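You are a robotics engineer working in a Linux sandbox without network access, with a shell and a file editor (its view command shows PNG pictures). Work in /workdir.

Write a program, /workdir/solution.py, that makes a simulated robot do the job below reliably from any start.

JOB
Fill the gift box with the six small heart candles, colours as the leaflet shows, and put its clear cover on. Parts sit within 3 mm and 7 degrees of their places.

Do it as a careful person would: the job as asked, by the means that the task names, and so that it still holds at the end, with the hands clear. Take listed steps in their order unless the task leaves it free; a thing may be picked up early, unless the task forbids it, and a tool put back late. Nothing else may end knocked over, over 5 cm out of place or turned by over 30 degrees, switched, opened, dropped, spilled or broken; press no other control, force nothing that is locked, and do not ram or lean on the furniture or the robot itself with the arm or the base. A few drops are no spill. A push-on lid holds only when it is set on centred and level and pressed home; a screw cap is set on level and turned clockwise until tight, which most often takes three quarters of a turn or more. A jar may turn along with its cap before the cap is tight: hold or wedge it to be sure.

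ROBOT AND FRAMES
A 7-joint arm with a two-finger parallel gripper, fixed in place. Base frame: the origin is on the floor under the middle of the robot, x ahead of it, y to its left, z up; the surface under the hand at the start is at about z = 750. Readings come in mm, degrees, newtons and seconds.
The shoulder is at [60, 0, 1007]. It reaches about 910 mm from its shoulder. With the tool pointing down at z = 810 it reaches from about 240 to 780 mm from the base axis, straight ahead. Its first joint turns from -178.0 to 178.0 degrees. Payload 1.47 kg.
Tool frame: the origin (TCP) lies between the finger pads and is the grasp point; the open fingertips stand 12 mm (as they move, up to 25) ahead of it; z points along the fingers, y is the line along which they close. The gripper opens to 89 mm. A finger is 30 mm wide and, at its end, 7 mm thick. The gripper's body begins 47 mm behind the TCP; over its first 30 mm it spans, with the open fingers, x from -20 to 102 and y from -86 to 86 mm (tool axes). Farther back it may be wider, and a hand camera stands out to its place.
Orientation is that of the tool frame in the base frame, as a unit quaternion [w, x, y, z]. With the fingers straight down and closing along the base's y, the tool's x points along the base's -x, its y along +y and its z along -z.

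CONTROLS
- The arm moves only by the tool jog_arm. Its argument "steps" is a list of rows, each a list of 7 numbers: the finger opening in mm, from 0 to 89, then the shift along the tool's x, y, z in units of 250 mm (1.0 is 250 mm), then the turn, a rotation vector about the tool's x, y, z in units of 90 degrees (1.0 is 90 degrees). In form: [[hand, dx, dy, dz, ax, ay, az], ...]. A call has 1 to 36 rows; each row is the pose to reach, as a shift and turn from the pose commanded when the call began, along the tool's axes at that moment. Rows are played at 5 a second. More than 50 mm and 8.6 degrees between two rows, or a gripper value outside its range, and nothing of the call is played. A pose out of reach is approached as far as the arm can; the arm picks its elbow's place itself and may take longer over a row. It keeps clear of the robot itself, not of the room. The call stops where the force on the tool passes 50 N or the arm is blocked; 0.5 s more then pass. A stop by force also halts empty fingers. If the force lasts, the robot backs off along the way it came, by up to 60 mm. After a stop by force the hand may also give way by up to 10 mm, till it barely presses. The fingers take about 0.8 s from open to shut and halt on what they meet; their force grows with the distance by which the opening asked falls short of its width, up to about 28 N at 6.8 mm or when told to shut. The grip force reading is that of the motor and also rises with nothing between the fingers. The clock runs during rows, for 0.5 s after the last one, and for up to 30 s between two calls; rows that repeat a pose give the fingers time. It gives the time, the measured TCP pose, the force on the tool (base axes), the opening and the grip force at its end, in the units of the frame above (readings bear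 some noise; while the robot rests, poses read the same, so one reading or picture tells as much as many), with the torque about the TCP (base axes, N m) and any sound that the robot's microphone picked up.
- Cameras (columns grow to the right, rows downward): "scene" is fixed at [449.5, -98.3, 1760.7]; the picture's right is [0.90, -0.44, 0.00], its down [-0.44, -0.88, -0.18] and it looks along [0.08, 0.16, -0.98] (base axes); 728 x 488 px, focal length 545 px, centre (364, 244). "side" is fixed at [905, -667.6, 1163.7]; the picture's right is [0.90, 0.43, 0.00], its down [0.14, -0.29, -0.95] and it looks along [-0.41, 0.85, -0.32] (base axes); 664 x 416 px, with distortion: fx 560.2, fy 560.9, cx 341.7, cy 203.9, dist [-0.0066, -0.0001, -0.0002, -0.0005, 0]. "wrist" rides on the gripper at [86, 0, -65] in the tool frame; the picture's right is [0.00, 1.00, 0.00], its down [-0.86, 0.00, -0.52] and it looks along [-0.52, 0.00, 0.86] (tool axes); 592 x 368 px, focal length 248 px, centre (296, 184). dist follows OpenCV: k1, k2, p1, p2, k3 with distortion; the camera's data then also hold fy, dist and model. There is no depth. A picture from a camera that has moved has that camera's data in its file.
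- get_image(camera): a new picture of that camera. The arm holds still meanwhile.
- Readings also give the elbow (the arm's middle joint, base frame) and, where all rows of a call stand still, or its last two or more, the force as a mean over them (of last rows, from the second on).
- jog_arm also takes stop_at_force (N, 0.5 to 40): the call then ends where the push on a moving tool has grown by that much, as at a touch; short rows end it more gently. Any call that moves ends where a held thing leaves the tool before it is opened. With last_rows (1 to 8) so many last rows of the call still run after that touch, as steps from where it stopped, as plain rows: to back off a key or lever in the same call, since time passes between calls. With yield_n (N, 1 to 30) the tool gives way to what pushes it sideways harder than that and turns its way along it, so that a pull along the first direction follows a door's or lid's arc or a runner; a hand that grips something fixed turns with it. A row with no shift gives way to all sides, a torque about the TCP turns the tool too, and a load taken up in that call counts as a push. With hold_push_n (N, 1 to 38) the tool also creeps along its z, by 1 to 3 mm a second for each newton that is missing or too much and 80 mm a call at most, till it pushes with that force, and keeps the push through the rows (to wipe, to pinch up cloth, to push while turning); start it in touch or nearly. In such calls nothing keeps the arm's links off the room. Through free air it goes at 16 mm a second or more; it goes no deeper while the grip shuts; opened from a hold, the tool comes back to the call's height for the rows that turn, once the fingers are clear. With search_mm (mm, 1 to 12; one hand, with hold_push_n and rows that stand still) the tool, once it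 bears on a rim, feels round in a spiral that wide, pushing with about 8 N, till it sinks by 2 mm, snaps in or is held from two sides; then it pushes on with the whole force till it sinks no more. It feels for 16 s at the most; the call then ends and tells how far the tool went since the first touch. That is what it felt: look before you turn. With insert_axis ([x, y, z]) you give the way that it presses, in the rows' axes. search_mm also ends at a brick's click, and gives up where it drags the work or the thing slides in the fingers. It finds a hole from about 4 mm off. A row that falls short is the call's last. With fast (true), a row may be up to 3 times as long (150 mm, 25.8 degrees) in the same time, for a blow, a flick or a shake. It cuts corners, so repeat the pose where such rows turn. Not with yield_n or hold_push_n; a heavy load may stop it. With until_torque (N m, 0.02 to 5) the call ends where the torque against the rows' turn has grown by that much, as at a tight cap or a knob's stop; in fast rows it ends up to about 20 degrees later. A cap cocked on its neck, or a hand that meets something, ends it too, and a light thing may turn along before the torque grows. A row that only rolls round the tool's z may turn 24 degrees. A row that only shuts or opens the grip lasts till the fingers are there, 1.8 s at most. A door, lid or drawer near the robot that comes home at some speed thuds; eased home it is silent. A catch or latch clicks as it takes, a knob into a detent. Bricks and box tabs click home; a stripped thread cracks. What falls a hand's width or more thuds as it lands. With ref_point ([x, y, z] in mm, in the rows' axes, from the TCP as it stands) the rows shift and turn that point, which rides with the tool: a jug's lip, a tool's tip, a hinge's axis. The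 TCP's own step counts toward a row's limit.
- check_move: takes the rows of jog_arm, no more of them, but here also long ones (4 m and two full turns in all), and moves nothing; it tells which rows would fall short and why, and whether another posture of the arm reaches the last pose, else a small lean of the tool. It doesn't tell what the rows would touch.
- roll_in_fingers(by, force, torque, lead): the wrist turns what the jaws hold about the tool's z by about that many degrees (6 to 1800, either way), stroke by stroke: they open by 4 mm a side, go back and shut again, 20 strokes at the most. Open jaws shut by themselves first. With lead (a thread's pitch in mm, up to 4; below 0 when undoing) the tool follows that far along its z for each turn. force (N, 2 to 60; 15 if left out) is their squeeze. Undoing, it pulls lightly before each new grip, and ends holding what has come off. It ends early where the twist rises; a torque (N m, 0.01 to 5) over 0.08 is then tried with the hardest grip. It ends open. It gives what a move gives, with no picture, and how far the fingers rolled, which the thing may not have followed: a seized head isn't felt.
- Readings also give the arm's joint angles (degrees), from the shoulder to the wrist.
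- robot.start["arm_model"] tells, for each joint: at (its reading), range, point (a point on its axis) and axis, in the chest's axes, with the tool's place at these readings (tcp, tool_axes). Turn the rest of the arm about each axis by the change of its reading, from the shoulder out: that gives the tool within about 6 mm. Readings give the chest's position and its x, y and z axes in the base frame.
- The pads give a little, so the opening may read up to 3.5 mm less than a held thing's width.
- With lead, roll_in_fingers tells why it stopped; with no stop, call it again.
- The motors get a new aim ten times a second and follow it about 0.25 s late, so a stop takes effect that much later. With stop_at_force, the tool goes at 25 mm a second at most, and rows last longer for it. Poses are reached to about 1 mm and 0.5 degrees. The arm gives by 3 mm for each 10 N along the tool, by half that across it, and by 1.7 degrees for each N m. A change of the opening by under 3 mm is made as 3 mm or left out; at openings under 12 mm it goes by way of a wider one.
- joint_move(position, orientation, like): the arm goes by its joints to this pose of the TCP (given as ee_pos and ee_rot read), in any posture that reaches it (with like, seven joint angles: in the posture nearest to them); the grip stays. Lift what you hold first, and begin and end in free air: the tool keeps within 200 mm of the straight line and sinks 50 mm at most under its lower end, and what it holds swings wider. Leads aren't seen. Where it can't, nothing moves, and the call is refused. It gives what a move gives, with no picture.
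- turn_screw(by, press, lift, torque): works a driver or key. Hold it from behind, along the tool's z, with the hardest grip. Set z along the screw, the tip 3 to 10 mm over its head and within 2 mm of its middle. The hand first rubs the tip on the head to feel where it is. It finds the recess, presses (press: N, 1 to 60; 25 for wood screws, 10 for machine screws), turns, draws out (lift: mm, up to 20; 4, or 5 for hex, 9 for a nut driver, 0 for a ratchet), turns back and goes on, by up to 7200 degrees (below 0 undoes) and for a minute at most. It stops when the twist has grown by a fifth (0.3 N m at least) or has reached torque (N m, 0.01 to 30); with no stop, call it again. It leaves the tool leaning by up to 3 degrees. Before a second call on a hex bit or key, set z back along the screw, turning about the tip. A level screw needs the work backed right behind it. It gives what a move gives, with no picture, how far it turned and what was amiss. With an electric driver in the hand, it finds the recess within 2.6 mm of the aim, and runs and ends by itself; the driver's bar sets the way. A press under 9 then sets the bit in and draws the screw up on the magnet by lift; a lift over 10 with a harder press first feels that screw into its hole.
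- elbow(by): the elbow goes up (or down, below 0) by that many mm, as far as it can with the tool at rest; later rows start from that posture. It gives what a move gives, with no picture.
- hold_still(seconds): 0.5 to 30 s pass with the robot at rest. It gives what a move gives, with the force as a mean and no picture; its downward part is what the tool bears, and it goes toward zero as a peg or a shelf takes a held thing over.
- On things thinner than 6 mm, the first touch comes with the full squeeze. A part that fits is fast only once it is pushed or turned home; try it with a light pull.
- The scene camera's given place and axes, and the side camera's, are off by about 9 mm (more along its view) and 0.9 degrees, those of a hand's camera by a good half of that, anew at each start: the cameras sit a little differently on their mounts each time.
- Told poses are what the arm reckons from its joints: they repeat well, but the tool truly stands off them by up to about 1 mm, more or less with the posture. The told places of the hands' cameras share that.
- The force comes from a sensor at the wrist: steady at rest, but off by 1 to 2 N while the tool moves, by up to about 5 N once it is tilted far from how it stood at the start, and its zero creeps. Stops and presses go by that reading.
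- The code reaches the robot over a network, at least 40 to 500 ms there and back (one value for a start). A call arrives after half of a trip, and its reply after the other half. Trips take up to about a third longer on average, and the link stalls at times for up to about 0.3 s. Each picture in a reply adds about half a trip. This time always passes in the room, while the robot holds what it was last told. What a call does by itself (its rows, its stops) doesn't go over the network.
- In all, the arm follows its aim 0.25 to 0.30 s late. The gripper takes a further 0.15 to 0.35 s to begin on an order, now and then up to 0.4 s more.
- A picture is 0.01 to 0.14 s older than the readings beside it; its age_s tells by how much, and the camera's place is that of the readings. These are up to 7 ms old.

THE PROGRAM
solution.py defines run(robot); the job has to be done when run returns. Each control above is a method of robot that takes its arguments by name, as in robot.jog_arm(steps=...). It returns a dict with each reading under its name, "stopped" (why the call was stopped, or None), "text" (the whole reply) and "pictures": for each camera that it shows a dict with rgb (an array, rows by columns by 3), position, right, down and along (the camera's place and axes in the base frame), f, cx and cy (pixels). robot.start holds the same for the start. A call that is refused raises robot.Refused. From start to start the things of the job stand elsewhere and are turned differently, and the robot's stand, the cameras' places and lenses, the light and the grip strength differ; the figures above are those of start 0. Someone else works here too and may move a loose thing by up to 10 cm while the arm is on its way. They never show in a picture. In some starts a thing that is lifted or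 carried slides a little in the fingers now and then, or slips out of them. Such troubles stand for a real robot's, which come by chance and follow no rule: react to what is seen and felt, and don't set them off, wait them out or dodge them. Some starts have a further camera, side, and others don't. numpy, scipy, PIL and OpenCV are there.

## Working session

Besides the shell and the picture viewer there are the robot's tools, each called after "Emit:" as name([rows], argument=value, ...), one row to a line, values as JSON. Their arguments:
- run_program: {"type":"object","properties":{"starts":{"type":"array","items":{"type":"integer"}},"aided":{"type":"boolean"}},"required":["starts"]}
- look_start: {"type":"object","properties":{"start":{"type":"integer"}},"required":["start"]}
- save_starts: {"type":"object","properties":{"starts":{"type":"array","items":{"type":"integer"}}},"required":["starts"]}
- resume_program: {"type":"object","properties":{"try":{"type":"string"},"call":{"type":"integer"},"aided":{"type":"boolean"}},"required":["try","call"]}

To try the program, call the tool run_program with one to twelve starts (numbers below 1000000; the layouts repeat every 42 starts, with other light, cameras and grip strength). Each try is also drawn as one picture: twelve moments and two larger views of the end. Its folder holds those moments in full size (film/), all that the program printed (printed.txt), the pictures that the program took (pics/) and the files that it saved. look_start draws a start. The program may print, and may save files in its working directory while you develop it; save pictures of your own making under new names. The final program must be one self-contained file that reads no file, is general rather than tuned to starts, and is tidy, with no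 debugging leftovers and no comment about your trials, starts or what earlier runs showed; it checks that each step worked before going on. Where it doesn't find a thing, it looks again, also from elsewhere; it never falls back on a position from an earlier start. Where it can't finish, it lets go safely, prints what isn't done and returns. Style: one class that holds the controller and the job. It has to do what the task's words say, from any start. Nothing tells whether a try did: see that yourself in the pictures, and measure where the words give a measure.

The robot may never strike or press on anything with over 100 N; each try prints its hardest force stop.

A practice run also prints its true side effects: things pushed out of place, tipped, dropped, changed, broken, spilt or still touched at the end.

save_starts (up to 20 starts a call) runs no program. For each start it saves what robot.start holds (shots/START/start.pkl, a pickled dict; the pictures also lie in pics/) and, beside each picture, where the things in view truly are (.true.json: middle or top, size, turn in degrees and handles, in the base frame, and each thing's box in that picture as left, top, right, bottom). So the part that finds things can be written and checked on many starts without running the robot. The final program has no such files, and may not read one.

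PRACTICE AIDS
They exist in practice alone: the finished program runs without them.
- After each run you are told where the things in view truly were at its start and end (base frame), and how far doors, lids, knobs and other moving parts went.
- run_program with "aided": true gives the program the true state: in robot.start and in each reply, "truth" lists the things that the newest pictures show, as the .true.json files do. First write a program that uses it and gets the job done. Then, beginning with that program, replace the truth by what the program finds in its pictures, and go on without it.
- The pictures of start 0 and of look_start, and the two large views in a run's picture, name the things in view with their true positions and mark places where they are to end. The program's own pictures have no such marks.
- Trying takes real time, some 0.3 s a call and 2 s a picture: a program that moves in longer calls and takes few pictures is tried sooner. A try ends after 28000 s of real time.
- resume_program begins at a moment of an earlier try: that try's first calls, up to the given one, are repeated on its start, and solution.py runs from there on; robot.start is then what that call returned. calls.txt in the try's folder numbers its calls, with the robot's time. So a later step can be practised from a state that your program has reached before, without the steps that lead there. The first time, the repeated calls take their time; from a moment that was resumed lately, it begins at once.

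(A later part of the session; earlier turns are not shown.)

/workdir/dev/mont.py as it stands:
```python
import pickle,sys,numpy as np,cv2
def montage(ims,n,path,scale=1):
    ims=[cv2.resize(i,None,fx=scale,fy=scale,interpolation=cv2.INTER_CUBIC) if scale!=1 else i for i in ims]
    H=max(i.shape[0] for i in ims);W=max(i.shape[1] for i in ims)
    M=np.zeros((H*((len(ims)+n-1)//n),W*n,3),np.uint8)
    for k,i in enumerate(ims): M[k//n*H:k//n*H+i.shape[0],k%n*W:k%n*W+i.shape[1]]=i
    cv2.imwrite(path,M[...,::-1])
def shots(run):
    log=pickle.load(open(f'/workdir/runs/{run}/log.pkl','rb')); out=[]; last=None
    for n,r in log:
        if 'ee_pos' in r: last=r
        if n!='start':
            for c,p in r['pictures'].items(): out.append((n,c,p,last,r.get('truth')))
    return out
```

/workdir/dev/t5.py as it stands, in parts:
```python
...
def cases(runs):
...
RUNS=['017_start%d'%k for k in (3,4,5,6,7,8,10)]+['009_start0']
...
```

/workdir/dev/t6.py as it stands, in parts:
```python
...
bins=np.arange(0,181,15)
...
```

```bash
cd /workdir/dev && sed -n 420,820p job.py
```

```text
        else:
            places = lattice(np.r_[near[:2], TABLE + 30], 36, 20, 4)
            core = block((-9, 9), (-9, 9), (-6, 6), step=9)
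            solid = sum(self.sample(view.classes[kind] * view.open, self.project(view, places[:, None] + core)).mean(1)
                        for view in views)
            best = places[solid > solid.max() - 0.15]
            places = lattice(best.mean(0), 4, 4, 4)
            leans = [pose_of(yaw=way, pitch=lean) @ pose_of(yaw=-way) for lean in range(0, 91, 18)
                     for way in np.linspace(0, 360, 1 + int(16 * np.sin(np.radians(lean))), endpoint=False)]
            turns = np.array(leans)[:, None] @ pose_of(yaw=np.arange(0, 360, 24))
        found = self.search(views, kind, places, turns.reshape(-1, 4, 4))
        middle = pose_of(*self.mark(kind)[0])
        poses = [self.fit(kind, pose, views, FREE, 6, middle) for pose in self.distinct(found, 16, 12)]
        scores = [np.mean([self.support(view, kind, pose) for view in views]) for pose in poses]
        return poses[np.argmax(scores)] if poses and max(scores) > 0.42 else None

    def way_round(self, view, kind, pose):
        """Above 0 where the pockets or the bow's loops lie as pose has them, below 0 where reversed."""
        scores = []
        for turned in (pose, pose @ pose_of(yaw=180)):
            if kind == "cover":
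                loops = at_height(list(product((-21, -19, 19, 21), (11, 12))), COVER[2] + 9)
                pixels = self.project(view, carried(turned, loops))
                scores.append(self.sample(view.classes["red"] * view.open, pixels).mean() / 2)
            else:
                points, normals = heart(36)
                rims = np.vstack([points + 2 * normals + (x, y, INSERT[2]) for x, y in POCKETS])
                slope = cv2.blur(np.hypot(*np.gradient(view.shades["box"])), (3, 3)) * view.open
                scores.append(np.log(self.sample(slope, self.project(view, carried(turned, rims))).mean() + 1e-3))
        return scores[0] - scores[1]

    # ---- Keeping track of the table ----

    def observe(self, camera="wrist"):
        view = self.look(camera)
        self.take_in(view)
        return view

    def take_in(self, view):
        """Measures what a calibrated wrist picture shows; other pictures only tell where to look."""
        exact = view.wrist and self.calibrated
        for thing in (self.box, self.leaflet, self.cover):
            if thing is self.held or (thing is self.cover and self.covered):
                continue
            if exact and thing.pose is not None:
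                self.track(view, thing)
            elif not thing.sure:
                pose = self.find(view, thing.kind, self.middle, 550)
                thing.pose = thing.pose if pose is None else pose
        if self.held is None:
            self.track_candles(view, exact)
        if exact:
            self.map_table(view)
            self.read_plan(view)

    def track(self, view, thing):
        kind = thing.kind
        distance = norm(self.camera(view)[:3, 3] - thing.pose[:3, 3])
        if self.match(view, kind, thing.pose, 1).sight < 0.45 or distance > 420:
            return
        pose = self.fit(kind, thing.pose, [view], FLAT, 3)
        known = thing.sure and self.fits(view, kind, pose)
        if not known:
            pose = self.find(view, kind, np.r_[thing.pose[:2, 3], TABLE], 130)
        thing.sure = pose is not None
        if pose is None:
            return
        if not known and kind != "leaflet":
            if apart(pose, thing.pose)[1] > 90:
                pose = pose @ pose_of(yaw=180)
            score = self.way_round(view, kind, pose)
            if kind == "cover":
                thing.sure = abs(score) > 0.4
            if score < -0.25 and (kind == "cover" or not any(self.filled)):
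                pose = pose @ pose_of(yaw=180)
        thing.pose = pose

    def track_candles(self, view, exact):
        camera, loose = self.camera(view), view.open.copy()
        if self.leaflet.pose is not None:
            sheet = on_sheet(list(product(SHEET[:2], SHEET[2:])))
            self.blank(view, loose, carried(self.leaflet.pose, sheet), 2)
        if self.cover.pose is not None:
            bow = block((-30, 30), (-18, 18), (COVER[2], BOW[2]))
            self.blank(view, loose, carried(self.cover.pose, bow), 4 if exact else 8)
        for k in np.flatnonzero(self.filled):
            body = np.vstack([at_height(heart(24)[0], z) for z in (0, CANDLE_HEIGHT)])
            self.blank(view, loose, carried(self.pocket(k), body), 3 if exact else 10)

        for candle in list(self.candles):
            pixels = self.project(view, carried(candle.pose, at_height(heart(12)[0] * 0.6, 12)))
            if exact and self.sample(view.open, pixels).min() > 0.99:
                if self.sample(view.classes[candle.kind], pixels).mean() < 0:
                    self.forget(candle)

        rows, columns = np.indices(loose.shape)
        rays = np.dstack([(columns - view.centre[0]) / view.f, (rows - view.centre[1]) / view.f,
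                          np.ones(loose.shape)]) @ camera[:3, :3].T
        depth = (camera[2, 3] - TABLE - 12) / np.maximum(-rays[..., 2], 1e-3)
        loose *= depth * norm(rays, axis=2) < (450 if exact else 1800)
        for colour in COLOURS:
            mask = cv2.morphologyEx(np.uint8(view.classes[colour] * loose > 0), cv2.MORPH_CLOSE, np.ones((5, 5)))
            radius = cv2.distanceTransform(np.pad(mask, 1), cv2.DIST_L2, 3)[1:-1, 1:-1] * depth / view.f
            while radius.max() > 12:
                at = np.unravel_index(radius.argmax(), radius.shape)
                place = camera[:3, 3] + rays[at] * depth[at] - (0, 0, 12)
                self.blank(view, radius, place + block((-28, 28), (-28, 28), (0, 24), step=60), 1)
                self.note_candle(view, colour, place, exact)

    def note_candle(self, view, colour, place, exact):
        """Enters a patch of wax in the list of loose candles."""
        ring = place + heart(24)[0] * 2.2
        ground = np.maximum(view.classes["table"], view.classes["pale"]) * view.open
        if self.sample(ground, self.project(view, ring)).mean() < 0.2 or self.behind(place) > 70:
            return
        pose = self.find(view, colour, place, 12)
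        same = [candle for candle in self.candles
                if candle.kind == colour and norm(candle.pose[:2, 3] - place[:2]) < (30 if exact else 45)]
        if exact and pose is not None:
            for candle in same:
                self.forget(candle)
            self.candles.append(self.thing(colour, pose, True))
        elif not same:
            self.candles.append(self.thing(colour, pose_of(*place) if pose is None else pose))
        elif exact and self.match(view, colour, same[0].pose, 1).sight > 0.95:
            same[0].sure = False

    def forget(self, candle):
        self.candles = [other for other in self.candles if other is not candle]

    def behind(self, points):
        """How far points lie behind the leaflet's plan."""
        if self.leaflet.pose is None:
            return np.zeros(np.shape(points)[:-1])
        return (points - self.leaflet.pose[:3, 3]) @ self.leaflet.pose[:3, 1]

    def read_plan(self, view):
        """Reads the colour for each pocket from the leaflet's view from above."""
        if self.plan or not self.leaflet.sure:
            return
        spots = np.array([on_sheet(rectangle(7, 7) + middle) for middle in PLAN_HEARTS])
        pixels = self.project(view, carried(self.leaflet.pose, spots))
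        scores = np.array([self.sample(ink * view.open, pixels).mean(1) for ink in view.inks])
        if scores.max(0).min() > 0.4:
            self.plan = [COLOURS[k] for k in scores.argmax(0)]
            print("The leaflet shows", self.plan[:3], "behind", self.plan[3:])

    def pocket(self, k):
        return self.box.pose @ SLOTS[k]

    def cell_of(self, points):
        return np.clip(np.round((points[..., :2] - self.middle[:2]) / CELL + CELLS / 2), 0, CELLS - 1).astype(np.int32)

    def footprint(self, pose, outline):
        corners = self.cell_of(carried(pose, at_height(outline, 0)))
        return cv2.fillPoly(np.zeros((CELLS, CELLS), np.uint8), [corners], 1)

    def map_table(self, view):
        """Marks where the table's top is seen, or lies under a known thing."""
        shown = self.sample(view.classes["table"] * view.open, self.project(view, self.cells)) > 0
        self.table |= shown & (norm(self.cells - self.camera(view)[:3, 3], axis=2) < 650)
        for thing in (self.box, self.cover, *self.candles):
            if thing.sure and thing is not self.held:
                size = dict(box=BASE, cover=COVER).get(thing.kind, (CANDLE_WIDTH,) * 2)
                self.table |= self.footprint(thing.pose, rectangle(size[0] + 24, size[1] + 24))

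    def terrain(self, without=None):
        """Heights of all that the hand must keep off: a close map and one with room to spare."""
        heights = np.zeros((CELLS, CELLS), np.float32)
        disc = cv2.getStructuringElement(cv2.MORPH_ELLIPSE, (15, 15))
        table = cv2.morphologyEx(self.table, cv2.MORPH_OPEN, disc)
        behind = self.behind(self.cells)
        if table.any():
            top = cv2.fillConvexPoly(np.zeros_like(table), cv2.convexHull(cv2.findNonZero(table)), 1)
            clutter = top & (1 - table) & (behind > -120)
        else:
            clutter = table
        if self.leaflet.pose is not None:
            sheet = self.footprint(self.leaflet.pose, list(product(SHEET[:2], (-45, 200)))[:2]
                                   + [(SHEET[1], 200), (SHEET[1], -45)])
            ramp = (behind - on_sheet([(0, -PLAN_RISE)])[0, 1] + 2) * np.tan(np.radians(LEAN))
            heights = np.float32(np.maximum(sheet * ramp, (behind > 125) * 700))
            clutter &= 1 - cv2.dilate(sheet, disc, iterations=2)
        heights = np.maximum(heights, cv2.morphologyEx(clutter, cv2.MORPH_OPEN, disc) * np.float32(150))

        solids = [(self.box.pose, rectangle(*size[:2]), size[2]) for size in (BASE, INSERT)]
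        if self.cover.pose is not None and self.cover is not without:
            solids += [(self.cover.pose, rectangle(*size[:2]), size[2]) for size in (COVER, BOW)]
        candles = [candle.pose for candle in self.candles if candle is not without]
        for pose in candles + [self.pocket(k) for k in np.flatnonzero(self.filled)]:
            solids += [(pose, heart(24)[0], CANDLE_HEIGHT), (pose, rectangle(14, 14), WICK)]
        for pose, outline, height in solids:
            heights = np.maximum(heights, self.footprint(pose, outline) * np.float32(pose[2, 3] - TABLE + height))
        close, roomy = cv2.dilate(heights, np.ones((3, 3))), cv2.dilate(heights, disc)
        return SimpleNamespace(close=close, roomy=roomy, table=cv2.erode(table, disc))

    def under(self, chart, poses, points):
        """The chart's values under points that ride on poses, and the points' heights."""
        places = carried(poses, points)
        cells = self.cell_of(places)
        return chart[cells[..., 1], cells[..., 0]], places[..., 2] - TABLE

    def headroom(self, chart, poses, points):
        ground, heights = self.under(chart, poses, points)
        return (heights - ground).min(-1)

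    # ---- What the arm and hand can do ----

    @property
    def hand(self):
        pose = np.eye(4)
        pose[:3, :3] = Rotation.from_quat(np.roll(self.state["ee_rot"], -1)).as_matrix()
        pose[:3, 3] = self.state["ee_pos"]
        return pose @ FLIP

    @staticmethod
    def finger_parts(opening):
        tip, inner = -fingertip(opening), opening / 2
        parts = [block((-15, 15), (inner, inner + 7), (tip, tip + 9), step=10),
                 block((-15, 15), (inner, inner + 13), (tip + 9, tip + 45), step=13),
                 block((-18, 18), (inner, inner + 42), (tip + 45, 85))]
        return [part * (1, side, 1) for part in parts for side in (1, -1)]

    @staticmethod
    def body_points():
        return np.vstack([block((-38, 38), (-52, 52), (47, 150), step=26),
                          block((38, 105), (-18, 18), (47, 95), step=18),
                          block((-66, -38), (-18, 18), (85, 125), step=20),
                          block((-55, 55), (-55, 55), (150, 300), step=55)])

    def hand_points(self, opening):
        return np.vstack([*self.finger_parts(opening), self.body_points()])

    @staticmethod
    def load_points(kind):
        if kind == "cover":
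            return block((-COVER[0] / 2, COVER[0] / 2), (-COVER[1] / 2, COVER[1] / 2), (0, 0), step=20)
        return np.vstack([heart(16)[0], np.zeros(3)])

    def posture(self, hands):
        """The stretch of the arm, the bend of the wrist and its roll, with the elbow up."""
        down = -hands[..., :3, 2]
        flange = hands[..., :3, 3] - WRIST_LENGTH * down - self.shoulder
        aside = unit(dot(flange, down) * down - flange)
        for _ in range(10):
            wrist = flange + WRIST_OFFSET * aside
            stretch, out = norm(wrist, axis=-1, keepdims=True), unit(wrist)
            cosine = (FOREARM ** 2 + stretch ** 2 - UPPER_ARM ** 2) / (2 * FOREARM * stretch)
            dip = np.arccos(np.clip(cosine, -1, 1)) + np.radians(FOREARM_BEND)
            forearm = np.cos(dip) * out - np.sin(dip) * unit((0, 0, 1) - out[..., 2:] * out)
            aside = unit(aside + unit(dot(forearm, down) * down - forearm))
        bend = np.arccos(np.clip(dot(forearm, down), -1, 1)) * -np.sign(dot(aside, out * (1, 1, 0)))
        roll = np.arctan2(dot(np.cross(-aside, hands[..., :3, 0]), down), dot(-aside, hands[..., :3, 0]))
        return stretch[..., 0], np.degrees(bend[..., 0]), np.degrees(roll[..., 0])

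    def strain(self, hands):
        """A cost for nearing the arm's limits; infinite past them."""
        stretch, bend, roll = self.posture(hands)
        cost = np.maximum([(stretch - 610) / 12, (34 - bend) / 6, (abs(roll) - 135) / 12], 0).sum(0)
        return np.where((stretch < 636) & (stretch > 260) & (bend > 18) & (abs(roll) < 163), cost, np.inf)

    def grip_cost(self, hands, opening, terrain):
        """The cost of bringing the hand straight down to each of these poses."""
        cost = np.maximum(self.strain(hands), self.strain(raised(hands, HOVER)))
        able = np.isfinite(cost)
        fingers, body = np.vstack(self.finger_parts(opening)), self.body_points()
        clear = (self.headroom(terrain.close, hands[able], fingers) > 0.5) & (
            self.headroom(terrain.close, hands[able], body) > 12)
        tight = [self.headroom(terrain.roomy, hands[able], part) < room for part, room in ((fingers, 0), (body, 10))]
        cost[able] += np.where(clear, 1.0 * tight[0] + 3.0 * tight[1], np.inf)
        return cost

    def heading(self, points):
        """The direction from the shoulder to points."""
        x, y = np.moveaxis(points[..., :2] - self.shoulder[:2], -1, 0)
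        return np.degrees(np.arctan2(y, x))

    def unwound(self, hand):
        """A hand pose's coordinates with its yaw counted as the wrist's roll allows."""
        values, outward = coordinates(hand), self.heading(hand[:3, 3])
        values[3] = outward + (values[3] - outward + 180) % 360 - 180
        return values

    @staticmethod
    def subdivide(corners, step):
        rows = [corners[0]]
        for a, b in zip(corners, corners[1:]):
            count = int(np.ceil(max(norm(b[:3] - a[:3]) / step, norm(b[3:] - a[3:]) / 7.5)))
            rows += list(np.linspace(a, b, count + 1)[1:])
        return np.array(rows)

    def route(self, start, goal, terrain, opening, load=None):
        """Hand poses from start to goal that pass over everything, or None. load: a held thing's points."""
        a, b = self.unwound(start), self.unwound(goal)
        points = self.hand_points(opening) if load is None else np.vstack([self.hand_points(opening), load])

        def follow(*between):
            rows = self.subdivide([a, *between, b], 30)
            if not np.isfinite(self.strain(pose_of(*rows.T))).all():
                return np.inf, None
            needed = rows[:, 2] + np.maximum(14 - self.headroom(terrain.roomy, pose_of(*rows.T), points), 0)
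            gaps = abs(np.subtract.outer(*[np.arange(len(rows))] * 2))
            rows[:, 2] = (needed - 20 * np.maximum(gaps - 1, 0)).max(1)
            poses = pose_of(*self.subdivide([a, *rows, b], 40).T)
            if abs(np.diff(self.posture(poses)[2], prepend=self.posture(start)[2])).max() > 45:
                return np.inf, None
            cost = len(poses) / 10 + self.strain(poses).max()
            if load is not None:
                cost += (self.under(terrain.table, poses, load.mean(0)[None])[0] == 0).sum()
            return cost, poses

        best = follow()
        if best[0] > 5 + max(self.strain(np.array([start, goal]))):
            outward = self.heading(np.array([a[:3], b[:3]]))
            for angle, radius, level in product(np.linspace(*outward, 3), (380, 460, 540, 620), (1, 0)):
                spot = self.shoulder + pose_of(yaw=angle)[:3, 0] * radius
                turns = [np.r_[spot[:2], max(a[2], b[2]), end[3], end[4:] * level] for end in (a, b)]
                best = min(best, follow(*turns), follow(np.mean(turns, 0)), key=lambda way: way[0])
        return best[1] if np.isfinite(best[0]) else None

    # ---- Moving ----

    def jog(self, hands, **guard):
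        """Plays hand poses as rows; tells whether they ran to their end."""
        for first in range(0, len(hands), 20):
            local = inv(self.hand @ FLIP) @ np.array(hands[first:first + 20]) @ FLIP
            turns = Rotation.from_matrix(local[:, :3, :3]).as_rotvec(degrees=True)
            rows = np.c_[np.full(len(local), self.opening), local[:, :3, 3] / 250, turns / 90]
            self.state = self.robot.jog_arm(steps=rows.tolist(), **guard)
            if self.held and ("left the tool" in str(self.state["stopped"])
                              or self.state["grip_width"] < self.opening + 5):
                self.held = None
                raise RuntimeError("the part slipped out of the fingers")
            if self.state["stopped"]:
                return False
        return True

    def line(self, goal, step):
        start, end = coordinates(self.hand), coordinates(goal)
        end[3] = start[3] + (end[3] - start[3] + 180) % 360 - 180
        return list(pose_of(*self.subdivide([start, end], step)[1:].T))

    def run_through(self, hands):
        if not self.jog([*hands, hands[-1]]):
            raise RuntimeError(f"the arm was stopped: {self.state['stopped']}")
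        distance, angle = apart(self.hand, hands[-1])
        if distance > 4 or angle > 3:
            raise RuntimeError("the arm did not reach its goal")

    def shift(self, goal):
        self.run_through(self.line(goal, 20))

    def lower(self, goal, force, step=4):
        """Goes down until it touches something; tells how far above the goal that was."""
        self.jog(self.line(goal, step), stop_at_force=force)
        return self.hand[2, 3] - goal[2, 3]

    def set_fingers(self, opening):
        self.opening = float(np.clip(opening, 0, WIDE_OPEN))
        self.jog([self.hand] * 4)

    def load(self):
        return carried(self.held.in_hand, self.load_points(self.held.kind)) if self.held else None

    def travel(self, goal):
        outward = pose_of(yaw=self.heading(carried(self.hand, np.array([[0, 0, WRIST_LENGTH]]))[0]))
        if abs((self.state["elbow"] - self.shoulder) @ outward[:3, 1]) > 110:
            self.state = self.robot.elbow(by=200)
        opening = max(self.opening, self.state["grip_width"])
        hands = self.route(self.hand, goal, self.terrain(self.held), opening, self.load())
        if hands is None:
            raise RuntimeError("there is no clear way for the arm")
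        self.run_through(list(hands[1:]))

    def stand_by(self, turn, radius=330, roll=0):
        """Goes by the joints to a pose high over the table's front, turned aside from its middle."""
        outward = self.heading(self.middle) + turn
        place = self.shoulder + pose_of(yaw=outward)[:3, 0] * radius
        tool = pose_of(*place[:2], TABLE + 270, outward + roll) @ FLIP
        self.state = self.robot.joint_move(
            position=tool[:3, 3].tolist(), orientation=np.roll(Rotation.from_matrix(tool[:3, :3]).as_quat(), 1).tolist(),
            like=[float(outward), 0.0, 0.0, 110.0, 0.0, 75.0, float(-roll)])

    def visit(self, target, distance=230, yaw=None, tilt=0):
        """Brings the wrist camera to look at a point, as near to the given yaw and tilt as it can."""
        outward = self.heading(target)
        wanted = self.unwound(self.hand)[3] if yaw is None else outward + yaw
        yaws, tilts, distances = (grid.ravel() for grid in np.meshgrid(
            outward + np.arange(-150, 151, 15), np.arange(-10, 51, 10), distance + np.array([0, 40, 80])))
        hands = pose_of(yaw=yaws, pitch=-tilts)
        aims = carried(self.lens @ self.mount, distances[:, None] * unit(np.array([0, -0.2, 1])))
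        hands[:, :3, 3] = target - (hands[:, :3, :3] @ aims[..., None])[..., 0]
        terrain, load = self.terrain(self.held), self.load()
        points = self.hand_points(WIDE_OPEN) if load is None else np.vstack([self.hand_points(WIDE_OPEN), load])
        cost = abs(yaws - wanted) / 30 + abs(tilts - tilt) / 10 + (distances - distance) / 40 + self.strain(hands)
        cost[self.headroom(terrain.roomy, hands, points) < (25 if self.calibrated else 60)] = np.inf
        for k in np.argsort(cost)[:8]:
            if np.isfinite(cost[k]) and self.route(self.hand, hands[k], terrain, WIDE_OPEN, load) is not None:
                return self.travel(hands[k])
        raise RuntimeError("there is no place to look from")
```

```bash
cd /workdir/dev && sed -n 820,1250p job.py; cat debug_tail.py; cat build.sh; cat sum.py; cat rep.py
```

```text
    def rise_clear(self):
        """Takes the empty hand up and in, away from the table."""
        here = self.unwound(self.hand)
        if here[2] < TABLE + 240:
            place = self.shoulder + pose_of(yaw=self.heading(here[:3]))[:3, 0] * 400
            outward = self.heading(place)
            self.travel(pose_of(*place[:2], TABLE + 270, np.clip(here[3], outward - 120, outward + 120)))

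    # ---- Surveying ----

    def survey(self, found):
        """Looks over the whole table, from one place after another, until found() holds."""
        self.rise_clear()
        for turn in (-65, 75):
            self.stand_by(turn)
            self.observe("scene")
            if found():
                return
        for turn in (0, 35, -35):
            self.stand_by(turn, 400, 150)
            self.observe()
            if found():
                return

    def calibrate(self):
        """Finds how the wrist camera truly sits, from views of the box from all round."""
        views, seeds = [], []
        for along, distance, yaw, tilt in ((0, 300, 0, 30), (40, 240, -100, 0), (0, 210, 0, 0), (-40, 240, 100, 0)):
            self.visit(carried(self.box.pose, np.array([[along, 0, INSERT[2]]]))[0], distance, yaw, tilt)
            view = self.look()
            pose = self.find(view, "box", np.r_[self.box.pose[:2, 3], TABLE], 130)
            if pose is None or not self.fits(view, "box", pose):
                return
            if apart(pose, self.box.pose)[1] > 90:
                pose = pose @ pose_of(yaw=180)
            self.box.pose = pose_of(*pose[:2, 3], TABLE, coordinates(pose)[3])
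            if self.leaflet.pose is None:
                self.leaflet.pose = self.find(view, "leaflet", self.middle, 550)
            views.append(view)
            seeds.append(pose)
        pose = self.fit("box", self.box.pose, views, FLAT, 4, mount=MOUNT, seeds=seeds)
        if not all(self.fits(view, "box", pose) for view in views):
            self.mount = np.eye(4)
            return
        if sum(self.way_round(view, "box", pose) for view in views) < 0:
            pose = pose @ pose_of(yaw=180)
        self.box.pose, self.box.sure, self.calibrated = pose, True, True
        for view in views:
            self.take_in(view)

    def prepare(self):
        """Finds the parts, calibrates the wrist camera and reads the leaflet."""
        for _ in range(3):
            self.survey(lambda: self.box.pose is not None and self.leaflet.pose is not None)
            if self.box.pose is not None:
                self.calibrate()
            if self.calibrated:
                break
        else:
            raise RuntimeError("the box could not be found and measured")
        for yaw in (0, -50, 50, 0):
            if self.plan is None and self.leaflet.pose is not None:
                self.visit(carried(self.leaflet.pose, on_sheet([(0, -18)]))[0], 280, yaw, 40)
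                self.observe()
            if self.plan is None and not self.leaflet.sure:
                self.survey(lambda: self.leaflet.pose is not None)
        if self.plan is None:
            raise RuntimeError("the leaflet could not be read")

    def confirm(self, thing):
        """Looks at a thing's last known place from near by."""
        for yaw in (None, -70, 70):
            self.visit(thing.pose[:3, 3] + (0, 0, 20), 250, yaw)
            self.observe()
            if thing.sure or thing.kind in COLOURS and not any(candle is thing for candle in self.candles):
                return

    def locate(self, kind):
        """The measured things of a kind; they are looked for if there are none."""
        def known():
            return [thing for thing in (self.box, self.cover, *self.candles)
                    if thing.kind == kind and thing.pose is not None]

        for attempt in range(3):
            for thing in sorted(known(), key=lambda thing: norm(thing.pose[:3, 3] - self.hand[:3, 3])):
                if not any(other.sure for other in known()):
                    self.confirm(thing)
            if any(thing.sure for thing in known()):
                return [thing for thing in known() if thing.sure]
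            if attempt < 2:
                self.survey(known)
        raise RuntimeError(f"no {kind} {'candle ' * (kind in COLOURS)}could be found")

    # ---- Choosing grips ----

    @staticmethod
    def grips(kind):
        """Hand poses in a thing's frame, with their widths, their costs and what they add for a final fit."""
        if kind == "cover":
            turns = range(-135, 181, 45)
        else:
            turns = [side + aside for side in (-90, 90) for aside in range(-40, 41, 10)]
        found = []
        for turn, tilt in product(turns, range(-20, 56, 5)):
            pose, level = pose_of(yaw=turn, pitch=-tilt), pose_of(yaw=turn)[:3, :3]
            askew = abs(abs(turn) - 90)
            if kind == "cover":
                width, lowest, contact = {0: 50, 45: 46, 90: 28}[askew], COVER[2] + 2.5, np.array([0, 2.0, 0])
                cost, final = askew / 22, np.inf if askew == 45 else askew / 5
            else:
                outline = heart(180)[0] @ level
                ends = [outline[side * outline[:, 1] > (side * outline[:, 1]).max() - 0.5].mean(0) for side in (1, -1)]
                width, lowest, contact = CANDLE_WIDTH, 13 - min(abs(tilt) / 15, 1.3), level @ np.mean(ends, 0)
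                cost, final = (askew / 25) ** 2, 0
            tip = fingertip(width)
            pose[:2, 3] = (contact - pose[:3, :3] @ (-np.clip(tilt / 3, -7, 7), 0, 5 - tip))[:2]
            pose[2, 3] = lowest - min((pose[:3, :3] @ (x, 0, -tip))[2] for x in (-15, 15))
            found.append((pose, width, cost + abs(tilt) / 8 + (tilt / 30) ** 2, final))
        return [np.array(column) for column in zip(*found)]

    def resting_places(self, kind, terrain, near):
        """Free poses on the table for a thing, the nearest first."""
        spots = self.cells[::20, ::20].reshape(-1, 3)
        spots = spots[terrain.table[::20, ::20].ravel() > 0]
        spots = spots[np.argsort(norm(spots - near, axis=1))]
        poses = pose_of(*spots.T[..., None], np.arange(0, 360, 20)).reshape(-1, 4, 4)
        points = self.load_points(kind) * (1.05 if kind == "cover" else 1.6)
        taken = (terrain.roomy > 0) | (terrain.table == 0)
        return poses[~self.under(taken, poses, points)[0].any(1)][:900]

    def choose(self, things, goal):
        """The best thing and grip for a goal, and a place to put it down between if no grip serves both ends."""
        kind, options = things[0].kind, []
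        grips, widths, costs, finals = self.grips(kind)
        wide, narrow = widths.max() + 14, widths.max() + 6
        for thing in things:
            terrain = self.terrain(thing)
            taking = costs + self.grip_cost(thing.pose @ grips, wide, terrain)
            fitting = finals + (self.grip_cost(goal @ grips, narrow, terrain) if goal is not None else np.inf)
            direct = taking + fitting
            options += [(direct[k], thing, k, None, terrain) for k in np.argsort(direct)[:10]]
            places = self.resting_places(kind, terrain, thing.pose[:3, 3]) if direct.min() > 6 else []
            if len(places):
                first, second = np.argsort(taking)[:12], np.argsort(costs + fitting)[:6]
                leaving = taking[first] + self.grip_cost(places[:, None] @ grips[first], wide, terrain)
                again = (costs + fitting)[second] + self.grip_cost(places[:, None] @ grips[second], wide, terrain)
                way = norm(places[:, :3, 3] - thing.pose[:3, 3], axis=1) / 200
                total = leaving + (again.min(1) + way + 5)[:, None]
                for place, k in zip(*np.unravel_index(np.argsort(total, None)[:10], total.shape)):
                    options.append((total[place, k], thing, first[k], places[place], terrain))
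        for cost, thing, k, place, terrain in sorted(options, key=lambda option: option[0]):
            ends = [raised(end @ grips[k], HOVER) for end in (thing.pose, goal if place is None else place)]
            load = carried(inv(grips[k]), self.load_points(kind))
            if np.isfinite(cost) and self.route(*ends, terrain, widths[k], load) is not None:
                if self.route(self.hand, ends[0], self.terrain(), wide) is not None:
                    return SimpleNamespace(thing=thing, pose=grips[k], width=widths[k], opening=wide, place=place)
        raise RuntimeError(f"the {kind} {'candle ' * (kind in COLOURS)}is out of reach")

    # ---- Handling ----

    def approach(self, kind, slot):
        """Brings the open hand over a thing that is to go to a pose in the box's frame."""
        for _ in range(5):
            self.locate("box")
            grip = self.choose(self.locate(kind), self.box.pose @ slot)
            expected = grip.thing.pose
            self.opening = grip.opening
            self.travel(raised(expected @ grip.pose, HOVER))
            view = self.observe()
            for thing in (self.cover, *self.candles):
                if thing.kind == kind and thing.sure and self.fits(view, kind, thing.pose):
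                    distance, angle = apart(thing.pose, expected)
                    if distance < 5 and angle < 6:
                        grip.thing = thing
                        return grip
        raise RuntimeError("the part did not stay where it was seen")

    def pick(self, grip):
        thing, hand = grip.thing, grip.thing.pose @ grip.pose
        self.shift(raised(hand, 28))
        if self.lower(hand, 6) > 2.5:
            raise RuntimeError("the fingers met something on their way down")
        self.set_fingers(grip.width - 16)
        if abs(self.state["grip_width"] - grip.width) > 4:
            raise RuntimeError("the fingers did not close on the part")
        view = self.look()
        pose = self.fit(thing.kind, thing.pose, [view], FLAT)
        if not self.fits(view, thing.kind, pose):
            raise RuntimeError("the part is not in the fingers as meant")
        thing.in_hand, self.held = inv(view.hand) @ pose, thing
        self.forget(thing)
        self.shift(raised(self.hand, 25))

    def held_pose(self, view):
        """How the held thing lies in the fingers: the least change that explains the picture."""
        thing, grip = self.held, inv(self.held.in_hand)
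        pivot = pose_of(*carried(grip, np.array([[0, 0, -18.0]]))[0], coordinates(grip)[3])
        poses = [view.hand @ thing.in_hand]
        for spread, slides in ((SLID, (0, 5, 10)), (LOOSE, (0, 5, 10))):
            fitted = [self.fit(thing.kind, raised(poses[0], -by), [view], spread, 5, pivot) for by in slides]
            poses.append(max(fitted, key=lambda pose: self.support(view, thing.kind, pose)))
        scores = np.array([self.support(view, thing.kind, pose) for pose in poses])
        if scores.max() < 0.6:
            raise RuntimeError("the part has shifted too far in the fingers")
        pose = poses[np.argmax(scores + (0.26, 0.13, 0))]
        thing.in_hand = inv(view.hand) @ pose
        return pose

    def release(self):
        thing, self.held = self.held, None
        thing.pose = self.hand @ thing.in_hand
        self.set_fingers(self.state["grip_width"] + 7)
        self.shift(raised(self.hand, HOVER))

    def put_down(self, place):
        """Sets the held thing on the table."""
        thing = self.held
        self.travel(raised(place, HOVER) @ inv(thing.in_hand))
        self.lower(raised(place, -12) @ inv(thing.in_hand), 4)
        self.release()
        thing.pose = place
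        self.observe()

    def insert(self, slot, depth):
        """Lines the held thing up over its pose in the box's frame, which lies depth below a rim, and seats it."""
        self.travel(raised(self.box.pose @ slot, depth + 18) @ inv(self.held.in_hand))
        nudges = list(NUDGES)
        for _ in range(16):
            view = self.observe()
            if not self.box.sure:
                self.confirm(self.box)
                self.travel(raised(self.box.pose @ slot, depth + 18) @ inv(self.held.in_hand))
                continue
            goal = self.box.pose @ slot @ pose_of(*nudges[0])
            pose = self.held_pose(view)
            grasp = inv(pose) @ self.hand
            aside, angle = norm(pose[:2, 3] - goal[:2, 3]), apart(pose, goal)[1]
            if aside > 10 or angle > 10:
                self.travel(raised(goal, depth + 18) @ grasp)
            elif aside > 3 or angle > 3 or pose[2, 3] > goal[2, 3] + depth + 13:
                self.shift(raised(goal, max(pose[2, 3] - goal[2, 3], depth + 9)) @ grasp)
                self.shift(raised(goal, depth + 8) @ grasp)
            else:
                self.shift(raised(goal, depth + 4) @ grasp)
                if self.lower(raised(goal, -3) @ grasp, 3, 2) - 3 < depth / 2 - 1:
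                    return self.release()
                self.shift(raised(self.hand, 8))
                nudges.pop(0)
                if not nudges:
                    break
        raise RuntimeError("the part did not go into its place")

    def sits(self, kind, slot):
        """Looks whether a thing rests at its pose in the box's frame."""
        for yaw in ("here", None, -70, 70):
            if yaw != "here":
                self.visit((self.box.pose @ slot)[:3, 3], 220, yaw)
            view = self.observe()
            pose = self.fit(kind, self.box.pose @ slot, [view], FLAT, 3)
            distance, angle = apart(pose, self.box.pose @ slot)
            if self.box.sure and self.fits(view, kind, pose) and distance < 2.6 and angle < 6:
                return True
        return False

    def let_go(self):
        """Puts down whatever is held, on a free place if one is in reach, and lifts the open hand."""
        if self.held:
            terrain, grip = self.terrain(self.held), inv(self.held.in_hand)
            places = self.resting_places(self.held.kind, terrain, self.hand[:3, 3])
            cost = self.grip_cost(places @ grip, self.state["grip_width"] + 7, terrain)
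            cost += norm(places[:, :3, 3] - self.hand[:3, 3], axis=1) / 100
            for k in np.argsort(cost)[:3]:
                try:
                    if self.held and np.isfinite(cost[k]):
                        return self.put_down(places[k])
                except RuntimeError as trouble:
                    print("Could not put the part down:", trouble)
        if self.held:
            self.lower(raised(self.hand, TABLE + 25 - self.hand[2, 3]), 4)
            return self.release()
        self.set_fingers(max(self.state["grip_width"] + 8, self.opening))
        self.jog(self.line(raised(self.hand, max(TABLE + 100 - self.hand[2, 3], 5)), 20))

    # ---- The job ----

    def bring(self, kind, slot, depth, mark):
        """Puts a thing at its pose in the box's frame; mark(bool) records whether it is there."""
        for _ in range(14):
            try:
                grip = self.approach(kind, slot)
                self.pick(grip)
                if grip.place is not None:
                    self.put_down(grip.place)
                    continue
                self.insert(slot, depth)
                mark(True)
                if self.sits(kind, slot):
                    return
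                mark(False)
                raise RuntimeError("the part does not sit in its place")
            except RuntimeError as trouble:
                print(f"Setback with the {kind} {'candle' * (kind in COLOURS)}: {trouble}")
                self.let_go()
                self.observe()
        raise RuntimeError("there were too many setbacks")

    def fill_pocket(self, k):
        self.bring(self.plan[k], SLOTS[k], INSERT[2] - POCKET_FLOOR,
                   lambda there: self.filled.__setitem__(k, there))

    def put_cover_on(self):
        self.bring("cover", pose_of(z=COVER_SEAT), INSERT[2] - COVER_SEAT,
                   lambda there: setattr(self, "covered", there))

    def work(self):
        try:
            self.prepare()
            for k in range(len(POCKETS)):
                self.fill_pocket(k)
            self.put_cover_on()
            self.rise_clear()
            print("The box is filled and its cover is on.")
        except (RuntimeError, self.robot.Refused) as trouble:
            print(f"Stopped: {trouble}. Not done: {self.filled.count(False)} candles"
                  f"{'' if self.covered else ' and the cover'}.")


def run(robot):
    GiftBoxJob(robot).work()


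# ======== development wrapper (not part of the final program) ========
import pickle as _pk, time as _time, traceback as _tb, zlib as _zl
np.set_printoptions(precision=1, suppress=True, linewidth=200)


class _Spy:
    def __init__(s, robot):
        s._r = robot; s.start = robot.start; s.Refused = robot.Refused; s.n = 0; s.truth = robot.start.get('truth'); s.clock = 0; s.pos = robot.start['ee_pos']
        s.known = [(t['name'], t['centre'], t['yaw']) for t in s.truth or []]

    def __getattr__(s, name):
        def call(**kw):
            s.n += 1
            r = getattr(s._r, name)(**kw)
            if 'truth' in r:
                s.truth = r['truth']
                if name == 'get_image':
                    for t in s.truth:
                        if not any(k == t['name'] and norm(np.subtract(c, t['centre'])) < 4 and abs((y - t['yaw'] + 180) % 360 - 180) < 6 for k, c, y in s.known):
                            if sum(k == t['name'] for k, c, y in s.known) >= 1 + ('candle' in t['name']) and norm(np.subtract(t['centre'], s.pos)) > 60:
                                print(f"  [{s.n}] MOVED", t['name'], t['centre'], t['yaw'], 'tilt', t['tilt'])
                            s.known.append((t['name'], t['centre'], t['yaw']))
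            if 'clock' in r:
                s.clock = r['clock']; s.pos = r['ee_pos']
                if VERBOSE or (r['stopped'] and 'as much as was asked' not in r['stopped']) or name != 'jog_arm':
                    print(f"  [{s.n}] {name} n={len(kw.get('steps', []))} t={r['clock']} pos={r['ee_pos']} w={r['grip_width']} F={r['contact_force']} q={np.round(r['joint angles']).astype(int).tolist()} {(r['stopped'] or '')[:70]}")
                for word in ('thud', 'click', 'crack', 'sound', 'heard'):
                    if word in r['text']: print('  SOUND', [l for l in r['text'].split('\n') if word in l]); break
            return r
        return call


class _Debug(GiftBoxJob):
    def __init__(s, robot):
        s.log = []; s.step = ''
        super().__init__(robot)

    def view_of(s, picture, wrist):
        v = super().view_of(picture, wrist)
        p = dict(picture); p['rgb'] = cv2.imencode('.png', np.asarray(picture['rgb']))[1]
        snap = lambda t: (t.kind, t.pose, t.sure, t.in_hand)
        s.log.append(dict(n=s.robot.n, step=s.step, picture=p, wrist=wrist, state={k: x for k, x in s.state.items() if k not in ('pictures', 'truth')},
                          truth=s.robot.truth, mount=s.mount, things=[snap(t) for t in (s.box, s.cover, s.leaflet, *s.candles)],
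                          held=s.held and snap(s.held), filled=list(s.filled), covered=s.covered, plan=s.plan))
        return v

    def versus(s, kind, pose):
        c = coordinates(pose); c[2] -= TABLE
        name = dict(box='heart gift box').get(kind, kind)
        ts = [t for t in s.robot.truth or [] if name in t['name']]
        if not ts: return f"{kind}{c}"
        mid = carried(pose, np.array([[0, 0, dict(box=9.5, cover=30).get(kind, 12)]]))[0]
        t = min(ts, key=lambda t: norm(mid - t['centre']))
        return f"{kind}{c} err{mid - t['centre']} yaw{(c[3] - t['yaw'] + 180) % 360 - 180:.1f} tilt{t['tilt']}"

    def calibrate(s):
        super().calibrate()
        print('CAL', s.calibrated, np.round(coordinates(s.mount), 2).tolist(), s.versus('box', s.box.pose), 'leaflet', s.leaflet.sure, s.leaflet.pose is not None and coordinates(s.leaflet.pose))
        for t in (s.cover, *s.candles):
            if t.pose is not None: print('   ', t.sure, s.versus(t.kind, t.pose))

    def choose(s, things, goal):
        t = _time.process_time(); g = super().choose(things, goal)
        print(f'[{s.robot.n}] CHOOSE', g.thing.kind, coordinates(g.thing.pose)[[0, 1, 3]], 'grip', coordinates(g.pose)[3:5], 'stage', None if g.place is None else coordinates(g.place)[[0, 1, 3]], f'{_time.process_time() - t:.1f}s')
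        return g

    def pick(s, grip):
        s.step = 'pick'; print('  hover', s.versus(grip.thing.kind, grip.thing.pose))
        super().pick(grip); print('  held w', s.state['grip_width'], 'vs plan', coordinates(grip.pose @ s.held.in_hand))

    def held_pose(s, view):
        before = view.hand @ s.held.in_hand
        p = super().held_pose(view); k = s.held.kind
        print(f'  [{s.robot.n}] inhand', 'same' if np.allclose(before, p) else f'CHANGE{coordinates(inv(before) @ p)}', f'sup{s.support(view, k, before):.2f}>{s.support(view, k, p):.2f}', k, s.versus(k, p).split('err')[-1], '| box', s.versus('box', s.box.pose).split('err')[-1], f"{s.support(view, 'box', s.box.pose):.2f}")
        return p

    def lower(s, goal, *a):
        r = super().lower(goal, *a); print(f'  [{s.robot.n}] lower({s.step}) left {r:.1f}', (s.hand - goal)[:2, 3]); return r

    def insert(s, *a):
        s.step = 'insert'; return super().insert(*a)

    def approach(s, *a):
        s.step = 'approach'; return super().approach(*a)

    def put_down(s, *a):
        s.step = 'put_down'; return super().put_down(*a)

    def observe(s, *a):
        s.last_view = super().observe(*a); return s.last_view

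    def sits(s, kind, slot):
        s.step = 'sits'; r = super().sits(kind, slot)
        p = s.fit(kind, s.box.pose @ slot, [s.last_view], FLAT, 3); m = s.match(s.last_view, kind, p, 1)
        print(f'  [{s.robot.n}] SITS', r, coordinates(inv(s.box.pose @ slot) @ p)[[0, 1, 3]], f'sup{m.support:.2f}/{m.sight:.2f}', s.versus(kind, p), 't', s.robot.clock)
        return r


VERBOSE = False


def run(robot):
    job = _Debug(_Spy(robot))
    try:
        job.work()
    except Exception:
        print(_tb.format_exc())
    finally:
        _pk.dump(dict(start={k: v for k, v in robot.start.items() if k != 'truth'}, log=job.log, table=job.table), open('log.pkl', 'wb'))
        print(' ' * 2000 + 'calls', job.robot.n, 'clock', job.robot.clock, 'cpu', round(_time.process_time()))
#!/bin/bash
cd /workdir/dev
if [ "$1" = final ]; then cp job.py ../solution.py; else cat job.py debug_tail.py > ../solution.py; fi
[ "$1" = verbose ] && sed -i 's/^VERBOSE = False/VERBOSE = True/' ../solution.py
python -c "import ast;ast.parse(open('/workdir/solution.py').read())" && wc -l ../solution.py
import sys,glob,re
for pat in sys.argv[1:]:
  for d in sorted(glob.glob(f'/workdir/runs/{int(pat):03d}_*'),key=lambda d:int(d.split('start')[1])):
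    L=open(d+'/printed.txt').read().split('\n'); L=[l for l in L if l.strip()]
    touches=sum('lower(insert)' in l and float(re.search(r'left (-?[\d.]+)',l)[1])>7 for l in L)
    print('==',d.split('/')[-1],L[-2].strip()[:100],'|',L[-1].strip(),'| rim touches',touches)
    for l in L:
        if re.search('Setback|CHANGE|MOVED|Could|CAL False|SITS False|SOUND|Traceback|Error|left the tool|EXAMINE|Stopped',l): print('   ',l.strip()[:190])
import sys,pickle,glob,numpy as np,cv2
from types import SimpleNamespace
import job as JB
from job import *
from mont import montage
np.set_printoptions(precision=1,suppress=True,linewidth=200)
def load(run):
    if isinstance(run,int) or run.isdigit(): run=glob.glob(f'/workdir/runs/{int(run):03d}_*')[0].split('/')[-1]
    D=pickle.load(open(f'/workdir/runs/{run}/log.pkl','rb')); return D
def restore(D,e,mount=True):
    J=GiftBoxJob(SimpleNamespace(start=D['start'])); J.state=e['state']; J.mount=e['mount']; J.calibrated=not np.allclose(e['mount'],np.eye(4))
    T=[J.thing(k,p,s) for k,p,s,h in e['things']]
    J.box,J.cover,J.leaflet=T[:3]; J.candles=T[3:]; J.filled=list(e['filled']); J.covered=e['covered']; J.plan=e['plan']; J.table=D['table'].copy()
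    if e['held']:
        k,p,s,h=e['held']; J.held=J.cover if k=='cover' else J.thing(k,p,s); J.held.in_hand=h
    p=dict(e['picture']); p['rgb']=cv2.imdecode(p['rgb'],1)
    v=J.view_of(p,e['wrist']); v.rgb=p['rgb']
    return J,v
def at(D,n): return [e for e in D['log'] if e['n']==n][0]
def draw(J,v,kind,pose,K=4,size=560,base=None,reach=1,text=''):
    E=J.outline(kind,(inv(pose)@J.camera(v))[:3,3]); u=J.project(v,carried(pose,E[:,:3])); m=J.match(v,kind,pose,reach)
    c=J.project(v,carried(pose,np.array([[0,0,dict(box=19,cover=42).get(kind,12.)]])))[0]
    M=np.array([[K,0,size/2-K*c[0]],[0,K,size/2-K*c[1]]],float)
    src=v.rgb if base is None else base
    src=(src*(0.6+0.4*v.open[...,None])).astype(np.uint8)
    im=cv2.warpAffine(src,M,(size,size),flags=cv2.INTER_CUBIC)
    for p in u: cv2.circle(im,tuple(np.round(M@[*p,1]).astype(int)),1,(255,255,0),-1)
    for p in m.pixels: cv2.circle(im,tuple(np.round(M@[*p,1]).astype(int)),1,(0,255,0),-1)
    cv2.putText(im,f'{text} sup{m.support:.2f} sight{m.sight:.2f}',(5,15),0,.5,(255,255,255))
    return im
def truth_pose(J,e,kind,near):
    name=dict(box='heart gift box').get(kind,kind)
    t=min([t for t in e['truth'] if name in t['name']],key=lambda t:norm(np.array(t['centre'])-near))
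    return pose_of(*t['centre'][:2],t['centre'][2]-dict(box=9,cover=30).get(kind,12),t['yaw']),t
```

```bash
cd /workdir/dev && cat t5.py t6.py mont.py; ls ../runs | tr '\n' ' '; ls ../shots | tr '\n' ' '
```

```text
from rep import *
import sys,os
def cases(runs):
  for r in runs:
    D=load(r); L=D['log']; ref=None
    for i,e in enumerate(L):
        if e['step']=='pick':
            J,v=restore(D,e)
            c=min([*J.candles,J.cover],key=lambda c:norm(c.pose[:3,3]-v.hand[:3,3])); ref=None
            if c.kind=='cover': continue
            p=J.fit(c.kind,c.pose,[v],FLAT); ref=inv(v.hand)@p; k=0
            yield r,e,J,v,c.kind,ref,0
        if e['step']=='insert' and e['held'] and ref is not None and k<2:
            k+=1
            J,v=restore(D,e); yield r,e,J,v,J.held.kind,ref,k
RUNS=['017_start%d'%k for k in (3,4,5,6,7,8,10)]+['009_start0']
if __name__=='__main__':
  R={}
  for r,e,J,v,kind,ref,k in cases(RUNS):
    p=v.hand@ref; grip=inv(ref); pivot=pose_of(*carried(grip,np.array([[0,0,-18.]]))[0],coordinates(grip)[3])
    q=J.fit(kind,p,[v],(2,2,0,0,0,3),2,pivot); f=J.fit(kind,p,[v],LOOSE,3,pivot)
    m=J.match(v,kind,q,2); res=dot(m.pixels-J.project(v,carried(q,m.points)),m.normals)[:,0]
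    bot=m.points[:,2]<3; top=m.points[:,2]>20
    w=lambda s:(res*m.weights)[s].sum()/max(m.weights[s].sum(),1e-6)
    R.setdefault((kind,k,int(np.sign(coordinates(grip)[3]))),[]).append(np.r_[w(bot),w(top),coordinates(inv(p@pivot)@f@pivot)])
  np.set_printoptions(precision=2)
  print('res bottom, top | free fit change x y z yaw pitch roll')
  for key in sorted(R): A=np.array(R[key]); print(key,len(A),A.mean(0),A.std(0))
from t5 import *
C=list(cases(RUNS+['009_start1']))
import pickle
bins=np.arange(0,181,15)
np.set_printoptions(precision=2)
for ks in ((0,),(1,),(2,)):
  acc={}
  for r,e,J,v,kind,ref,k in C:
    if k not in ks: continue
    p=v.hand@ref; grip=inv(ref); pivot=pose_of(*carried(grip,np.array([[0,0,-18.]]))[0],coordinates(grip)[3])
    q=J.fit(kind,p,[v],(2,2,0,0,0,3),2,pivot)
    m=J.match(v,kind,q,2); res=dot(m.pixels-J.project(v,carried(q,m.points)),m.normals)[:,0]
    res*=carried(inv(J.camera(v))@q,m.points)[:,2]/v.f
    ang=abs(np.degrees(np.arctan2(m.points[:,0],m.points[:,1]))); z=m.points[:,2]
    for a,zz,x,w in zip(ang,z,res,m.weights):
        if abs(x)<2: acc.setdefault((int(np.sign(coordinates(grip)[3])),'bot' if zz<3 else 'top' if zz>20 else 'side'),np.zeros((12,2)))[min(int(a//15),11)]+=(x*w,w)
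  print('k',ks,bins[:-1]+7)
  for key in sorted(acc): A=acc[key]; print('  ',key,np.where(A[:,1]>8,A[:,0]/np.maximum(A[:,1],1e-9),np.nan))
import pickle,sys,numpy as np,cv2
def montage(ims,n,path,scale=1):
    ims=[cv2.resize(i,None,fx=scale,fy=scale,interpolation=cv2.INTER_CUBIC) if scale!=1 else i for i in ims]
    H=max(i.shape[0] for i in ims);W=max(i.shape[1] for i in ims)
    M=np.zeros((H*((len(ims)+n-1)//n),W*n,3),np.uint8)
    for k,i in enumerate(ims): M[k//n*H:k//n*H+i.shape[0],k%n*W:k%n*W+i.shape[1]]=i
    cv2.imwrite(path,M[...,::-1])
def shots(run):
    log=pickle.load(open(f'/workdir/runs/{run}/log.pkl','rb')); out=[]; last=None
    for n,r in log:
        if 'ee_pos' in r: last=r
        if n!='start':
            for c,p in r['pictures'].items(): out.append((n,c,p,last,r.get('truth')))
    return out
003_start22 004_start23 005_start24 006_start24 007_start24 008_start24 009_start0 009_start1 009_start2 009_start3 010_start3 011_start3 012_start0 013_start0 014_start0 015_start1 016_start0 017_start10 017_start3 017_start4 017_start5 017_start6 017_start7 017_start8 017_start9 0 1 10 11 12 13 14 15 16 17 18 19 2 20 21 22 23 24 25 26 27 28 29 3 4 5 6 7 8 9 
```

```bash
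cd /workdir/dev && python - <<'E'
import re
s=open('t6.py').read()
s=s.replace("C=list(cases(RUNS+['009_start1']))\n","")
s=s.replace("""for ks in ((0,),(1,),(2,)):
  acc={}
  for r,e,J,v,kind,ref,k in C:
    if k not in ks: continue
""","""ACC={}
if 1:
  for r,e,J,v,kind,ref,k in cases(RUNS):
    acc=ACC.setdefault(k,{})
""").replace("  print('k',ks,bins[:-1]+7)\n","for ks,acc in ACC.items():\n  print('k',ks,bins[:-1]+7)\n")
open('t6.py','w').write(s)
E
time python t6.py
```

```text
k 0 [  7  22  37  52  67  82  97 112 127 142 157 172]
   (-1, 'bot') [  nan   nan   nan   nan   nan -0.31 -0.2  -0.05  0.04 -0.21 -0.18  0.05]
   (-1, 'side') [  nan   nan   nan   nan -0.63   nan   nan   nan   nan   nan   nan   nan]
   (-1, 'top') [-0.04  0.05  0.09  0.13   nan   nan   nan   nan   nan   nan   nan   nan]
   (1, 'bot') [ 0.06  0.11  0.11 -0.48   nan   nan   nan   nan   nan   nan   nan   nan]
   (1, 'side') [ nan  nan  nan -0.3  nan  nan  nan  nan  nan  nan  nan  nan]
   (1, 'top') [  nan   nan   nan   nan   nan  0.02 -0.02 -0.03 -0.03  0.    0.06  0.07]
k 1 [  7  22  37  52  67  82  97 112 127 142 157 172]
   (-1, 'bot') [ nan  nan  nan  nan  nan 0.03 0.31 0.4  0.25 0.21 0.11 0.09]
   (-1, 'side') [  nan   nan   nan   nan -0.55   nan   nan   nan   nan   nan   nan   nan]
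   (-1, 'top') [0.11 0.19 0.14 0.09  nan  nan  nan  nan  nan  nan  nan  nan]
   (1, 'bot') [-0.01  0.07  0.34 -0.03   nan   nan   nan   nan   nan   nan   nan   nan]
   (1, 'side') [  nan   nan   nan  0.01 -0.09   nan   nan   nan   nan   nan   nan   nan]
   (1, 'top') [  nan   nan   nan   nan   nan -0.   -0.02 -0.04 -0.    0.04  0.09  0.11]
k 2 [  7  22  37  52  67  82  97 112 127 142 157 172]
   (-1, 'bot') [ nan  nan  nan  nan  nan 0.01 0.32 0.31 0.16 0.12 0.09 0.11]
   (-1, 'side') [  nan   nan   nan   nan -0.36   nan   nan   nan   nan   nan   nan   nan]
   (-1, 'top') [0.13 0.21 0.24 0.24  nan  nan  nan  nan  nan  nan  nan  nan]
   (1, 'bot') [0.19 0.12 0.46 0.08  nan  nan  nan  nan  nan  nan  nan  nan]
   (1, 'side') [  nan   nan   nan -0.26   nan   nan   nan   nan   nan   nan   nan   nan]
   (1, 'top') [  nan   nan   nan   nan   nan -0.03 -0.04 -0.04  0.02  0.06  0.13  0.13]
real	0m5.695s
user	0m5.435s
sys	0m0.342s
```

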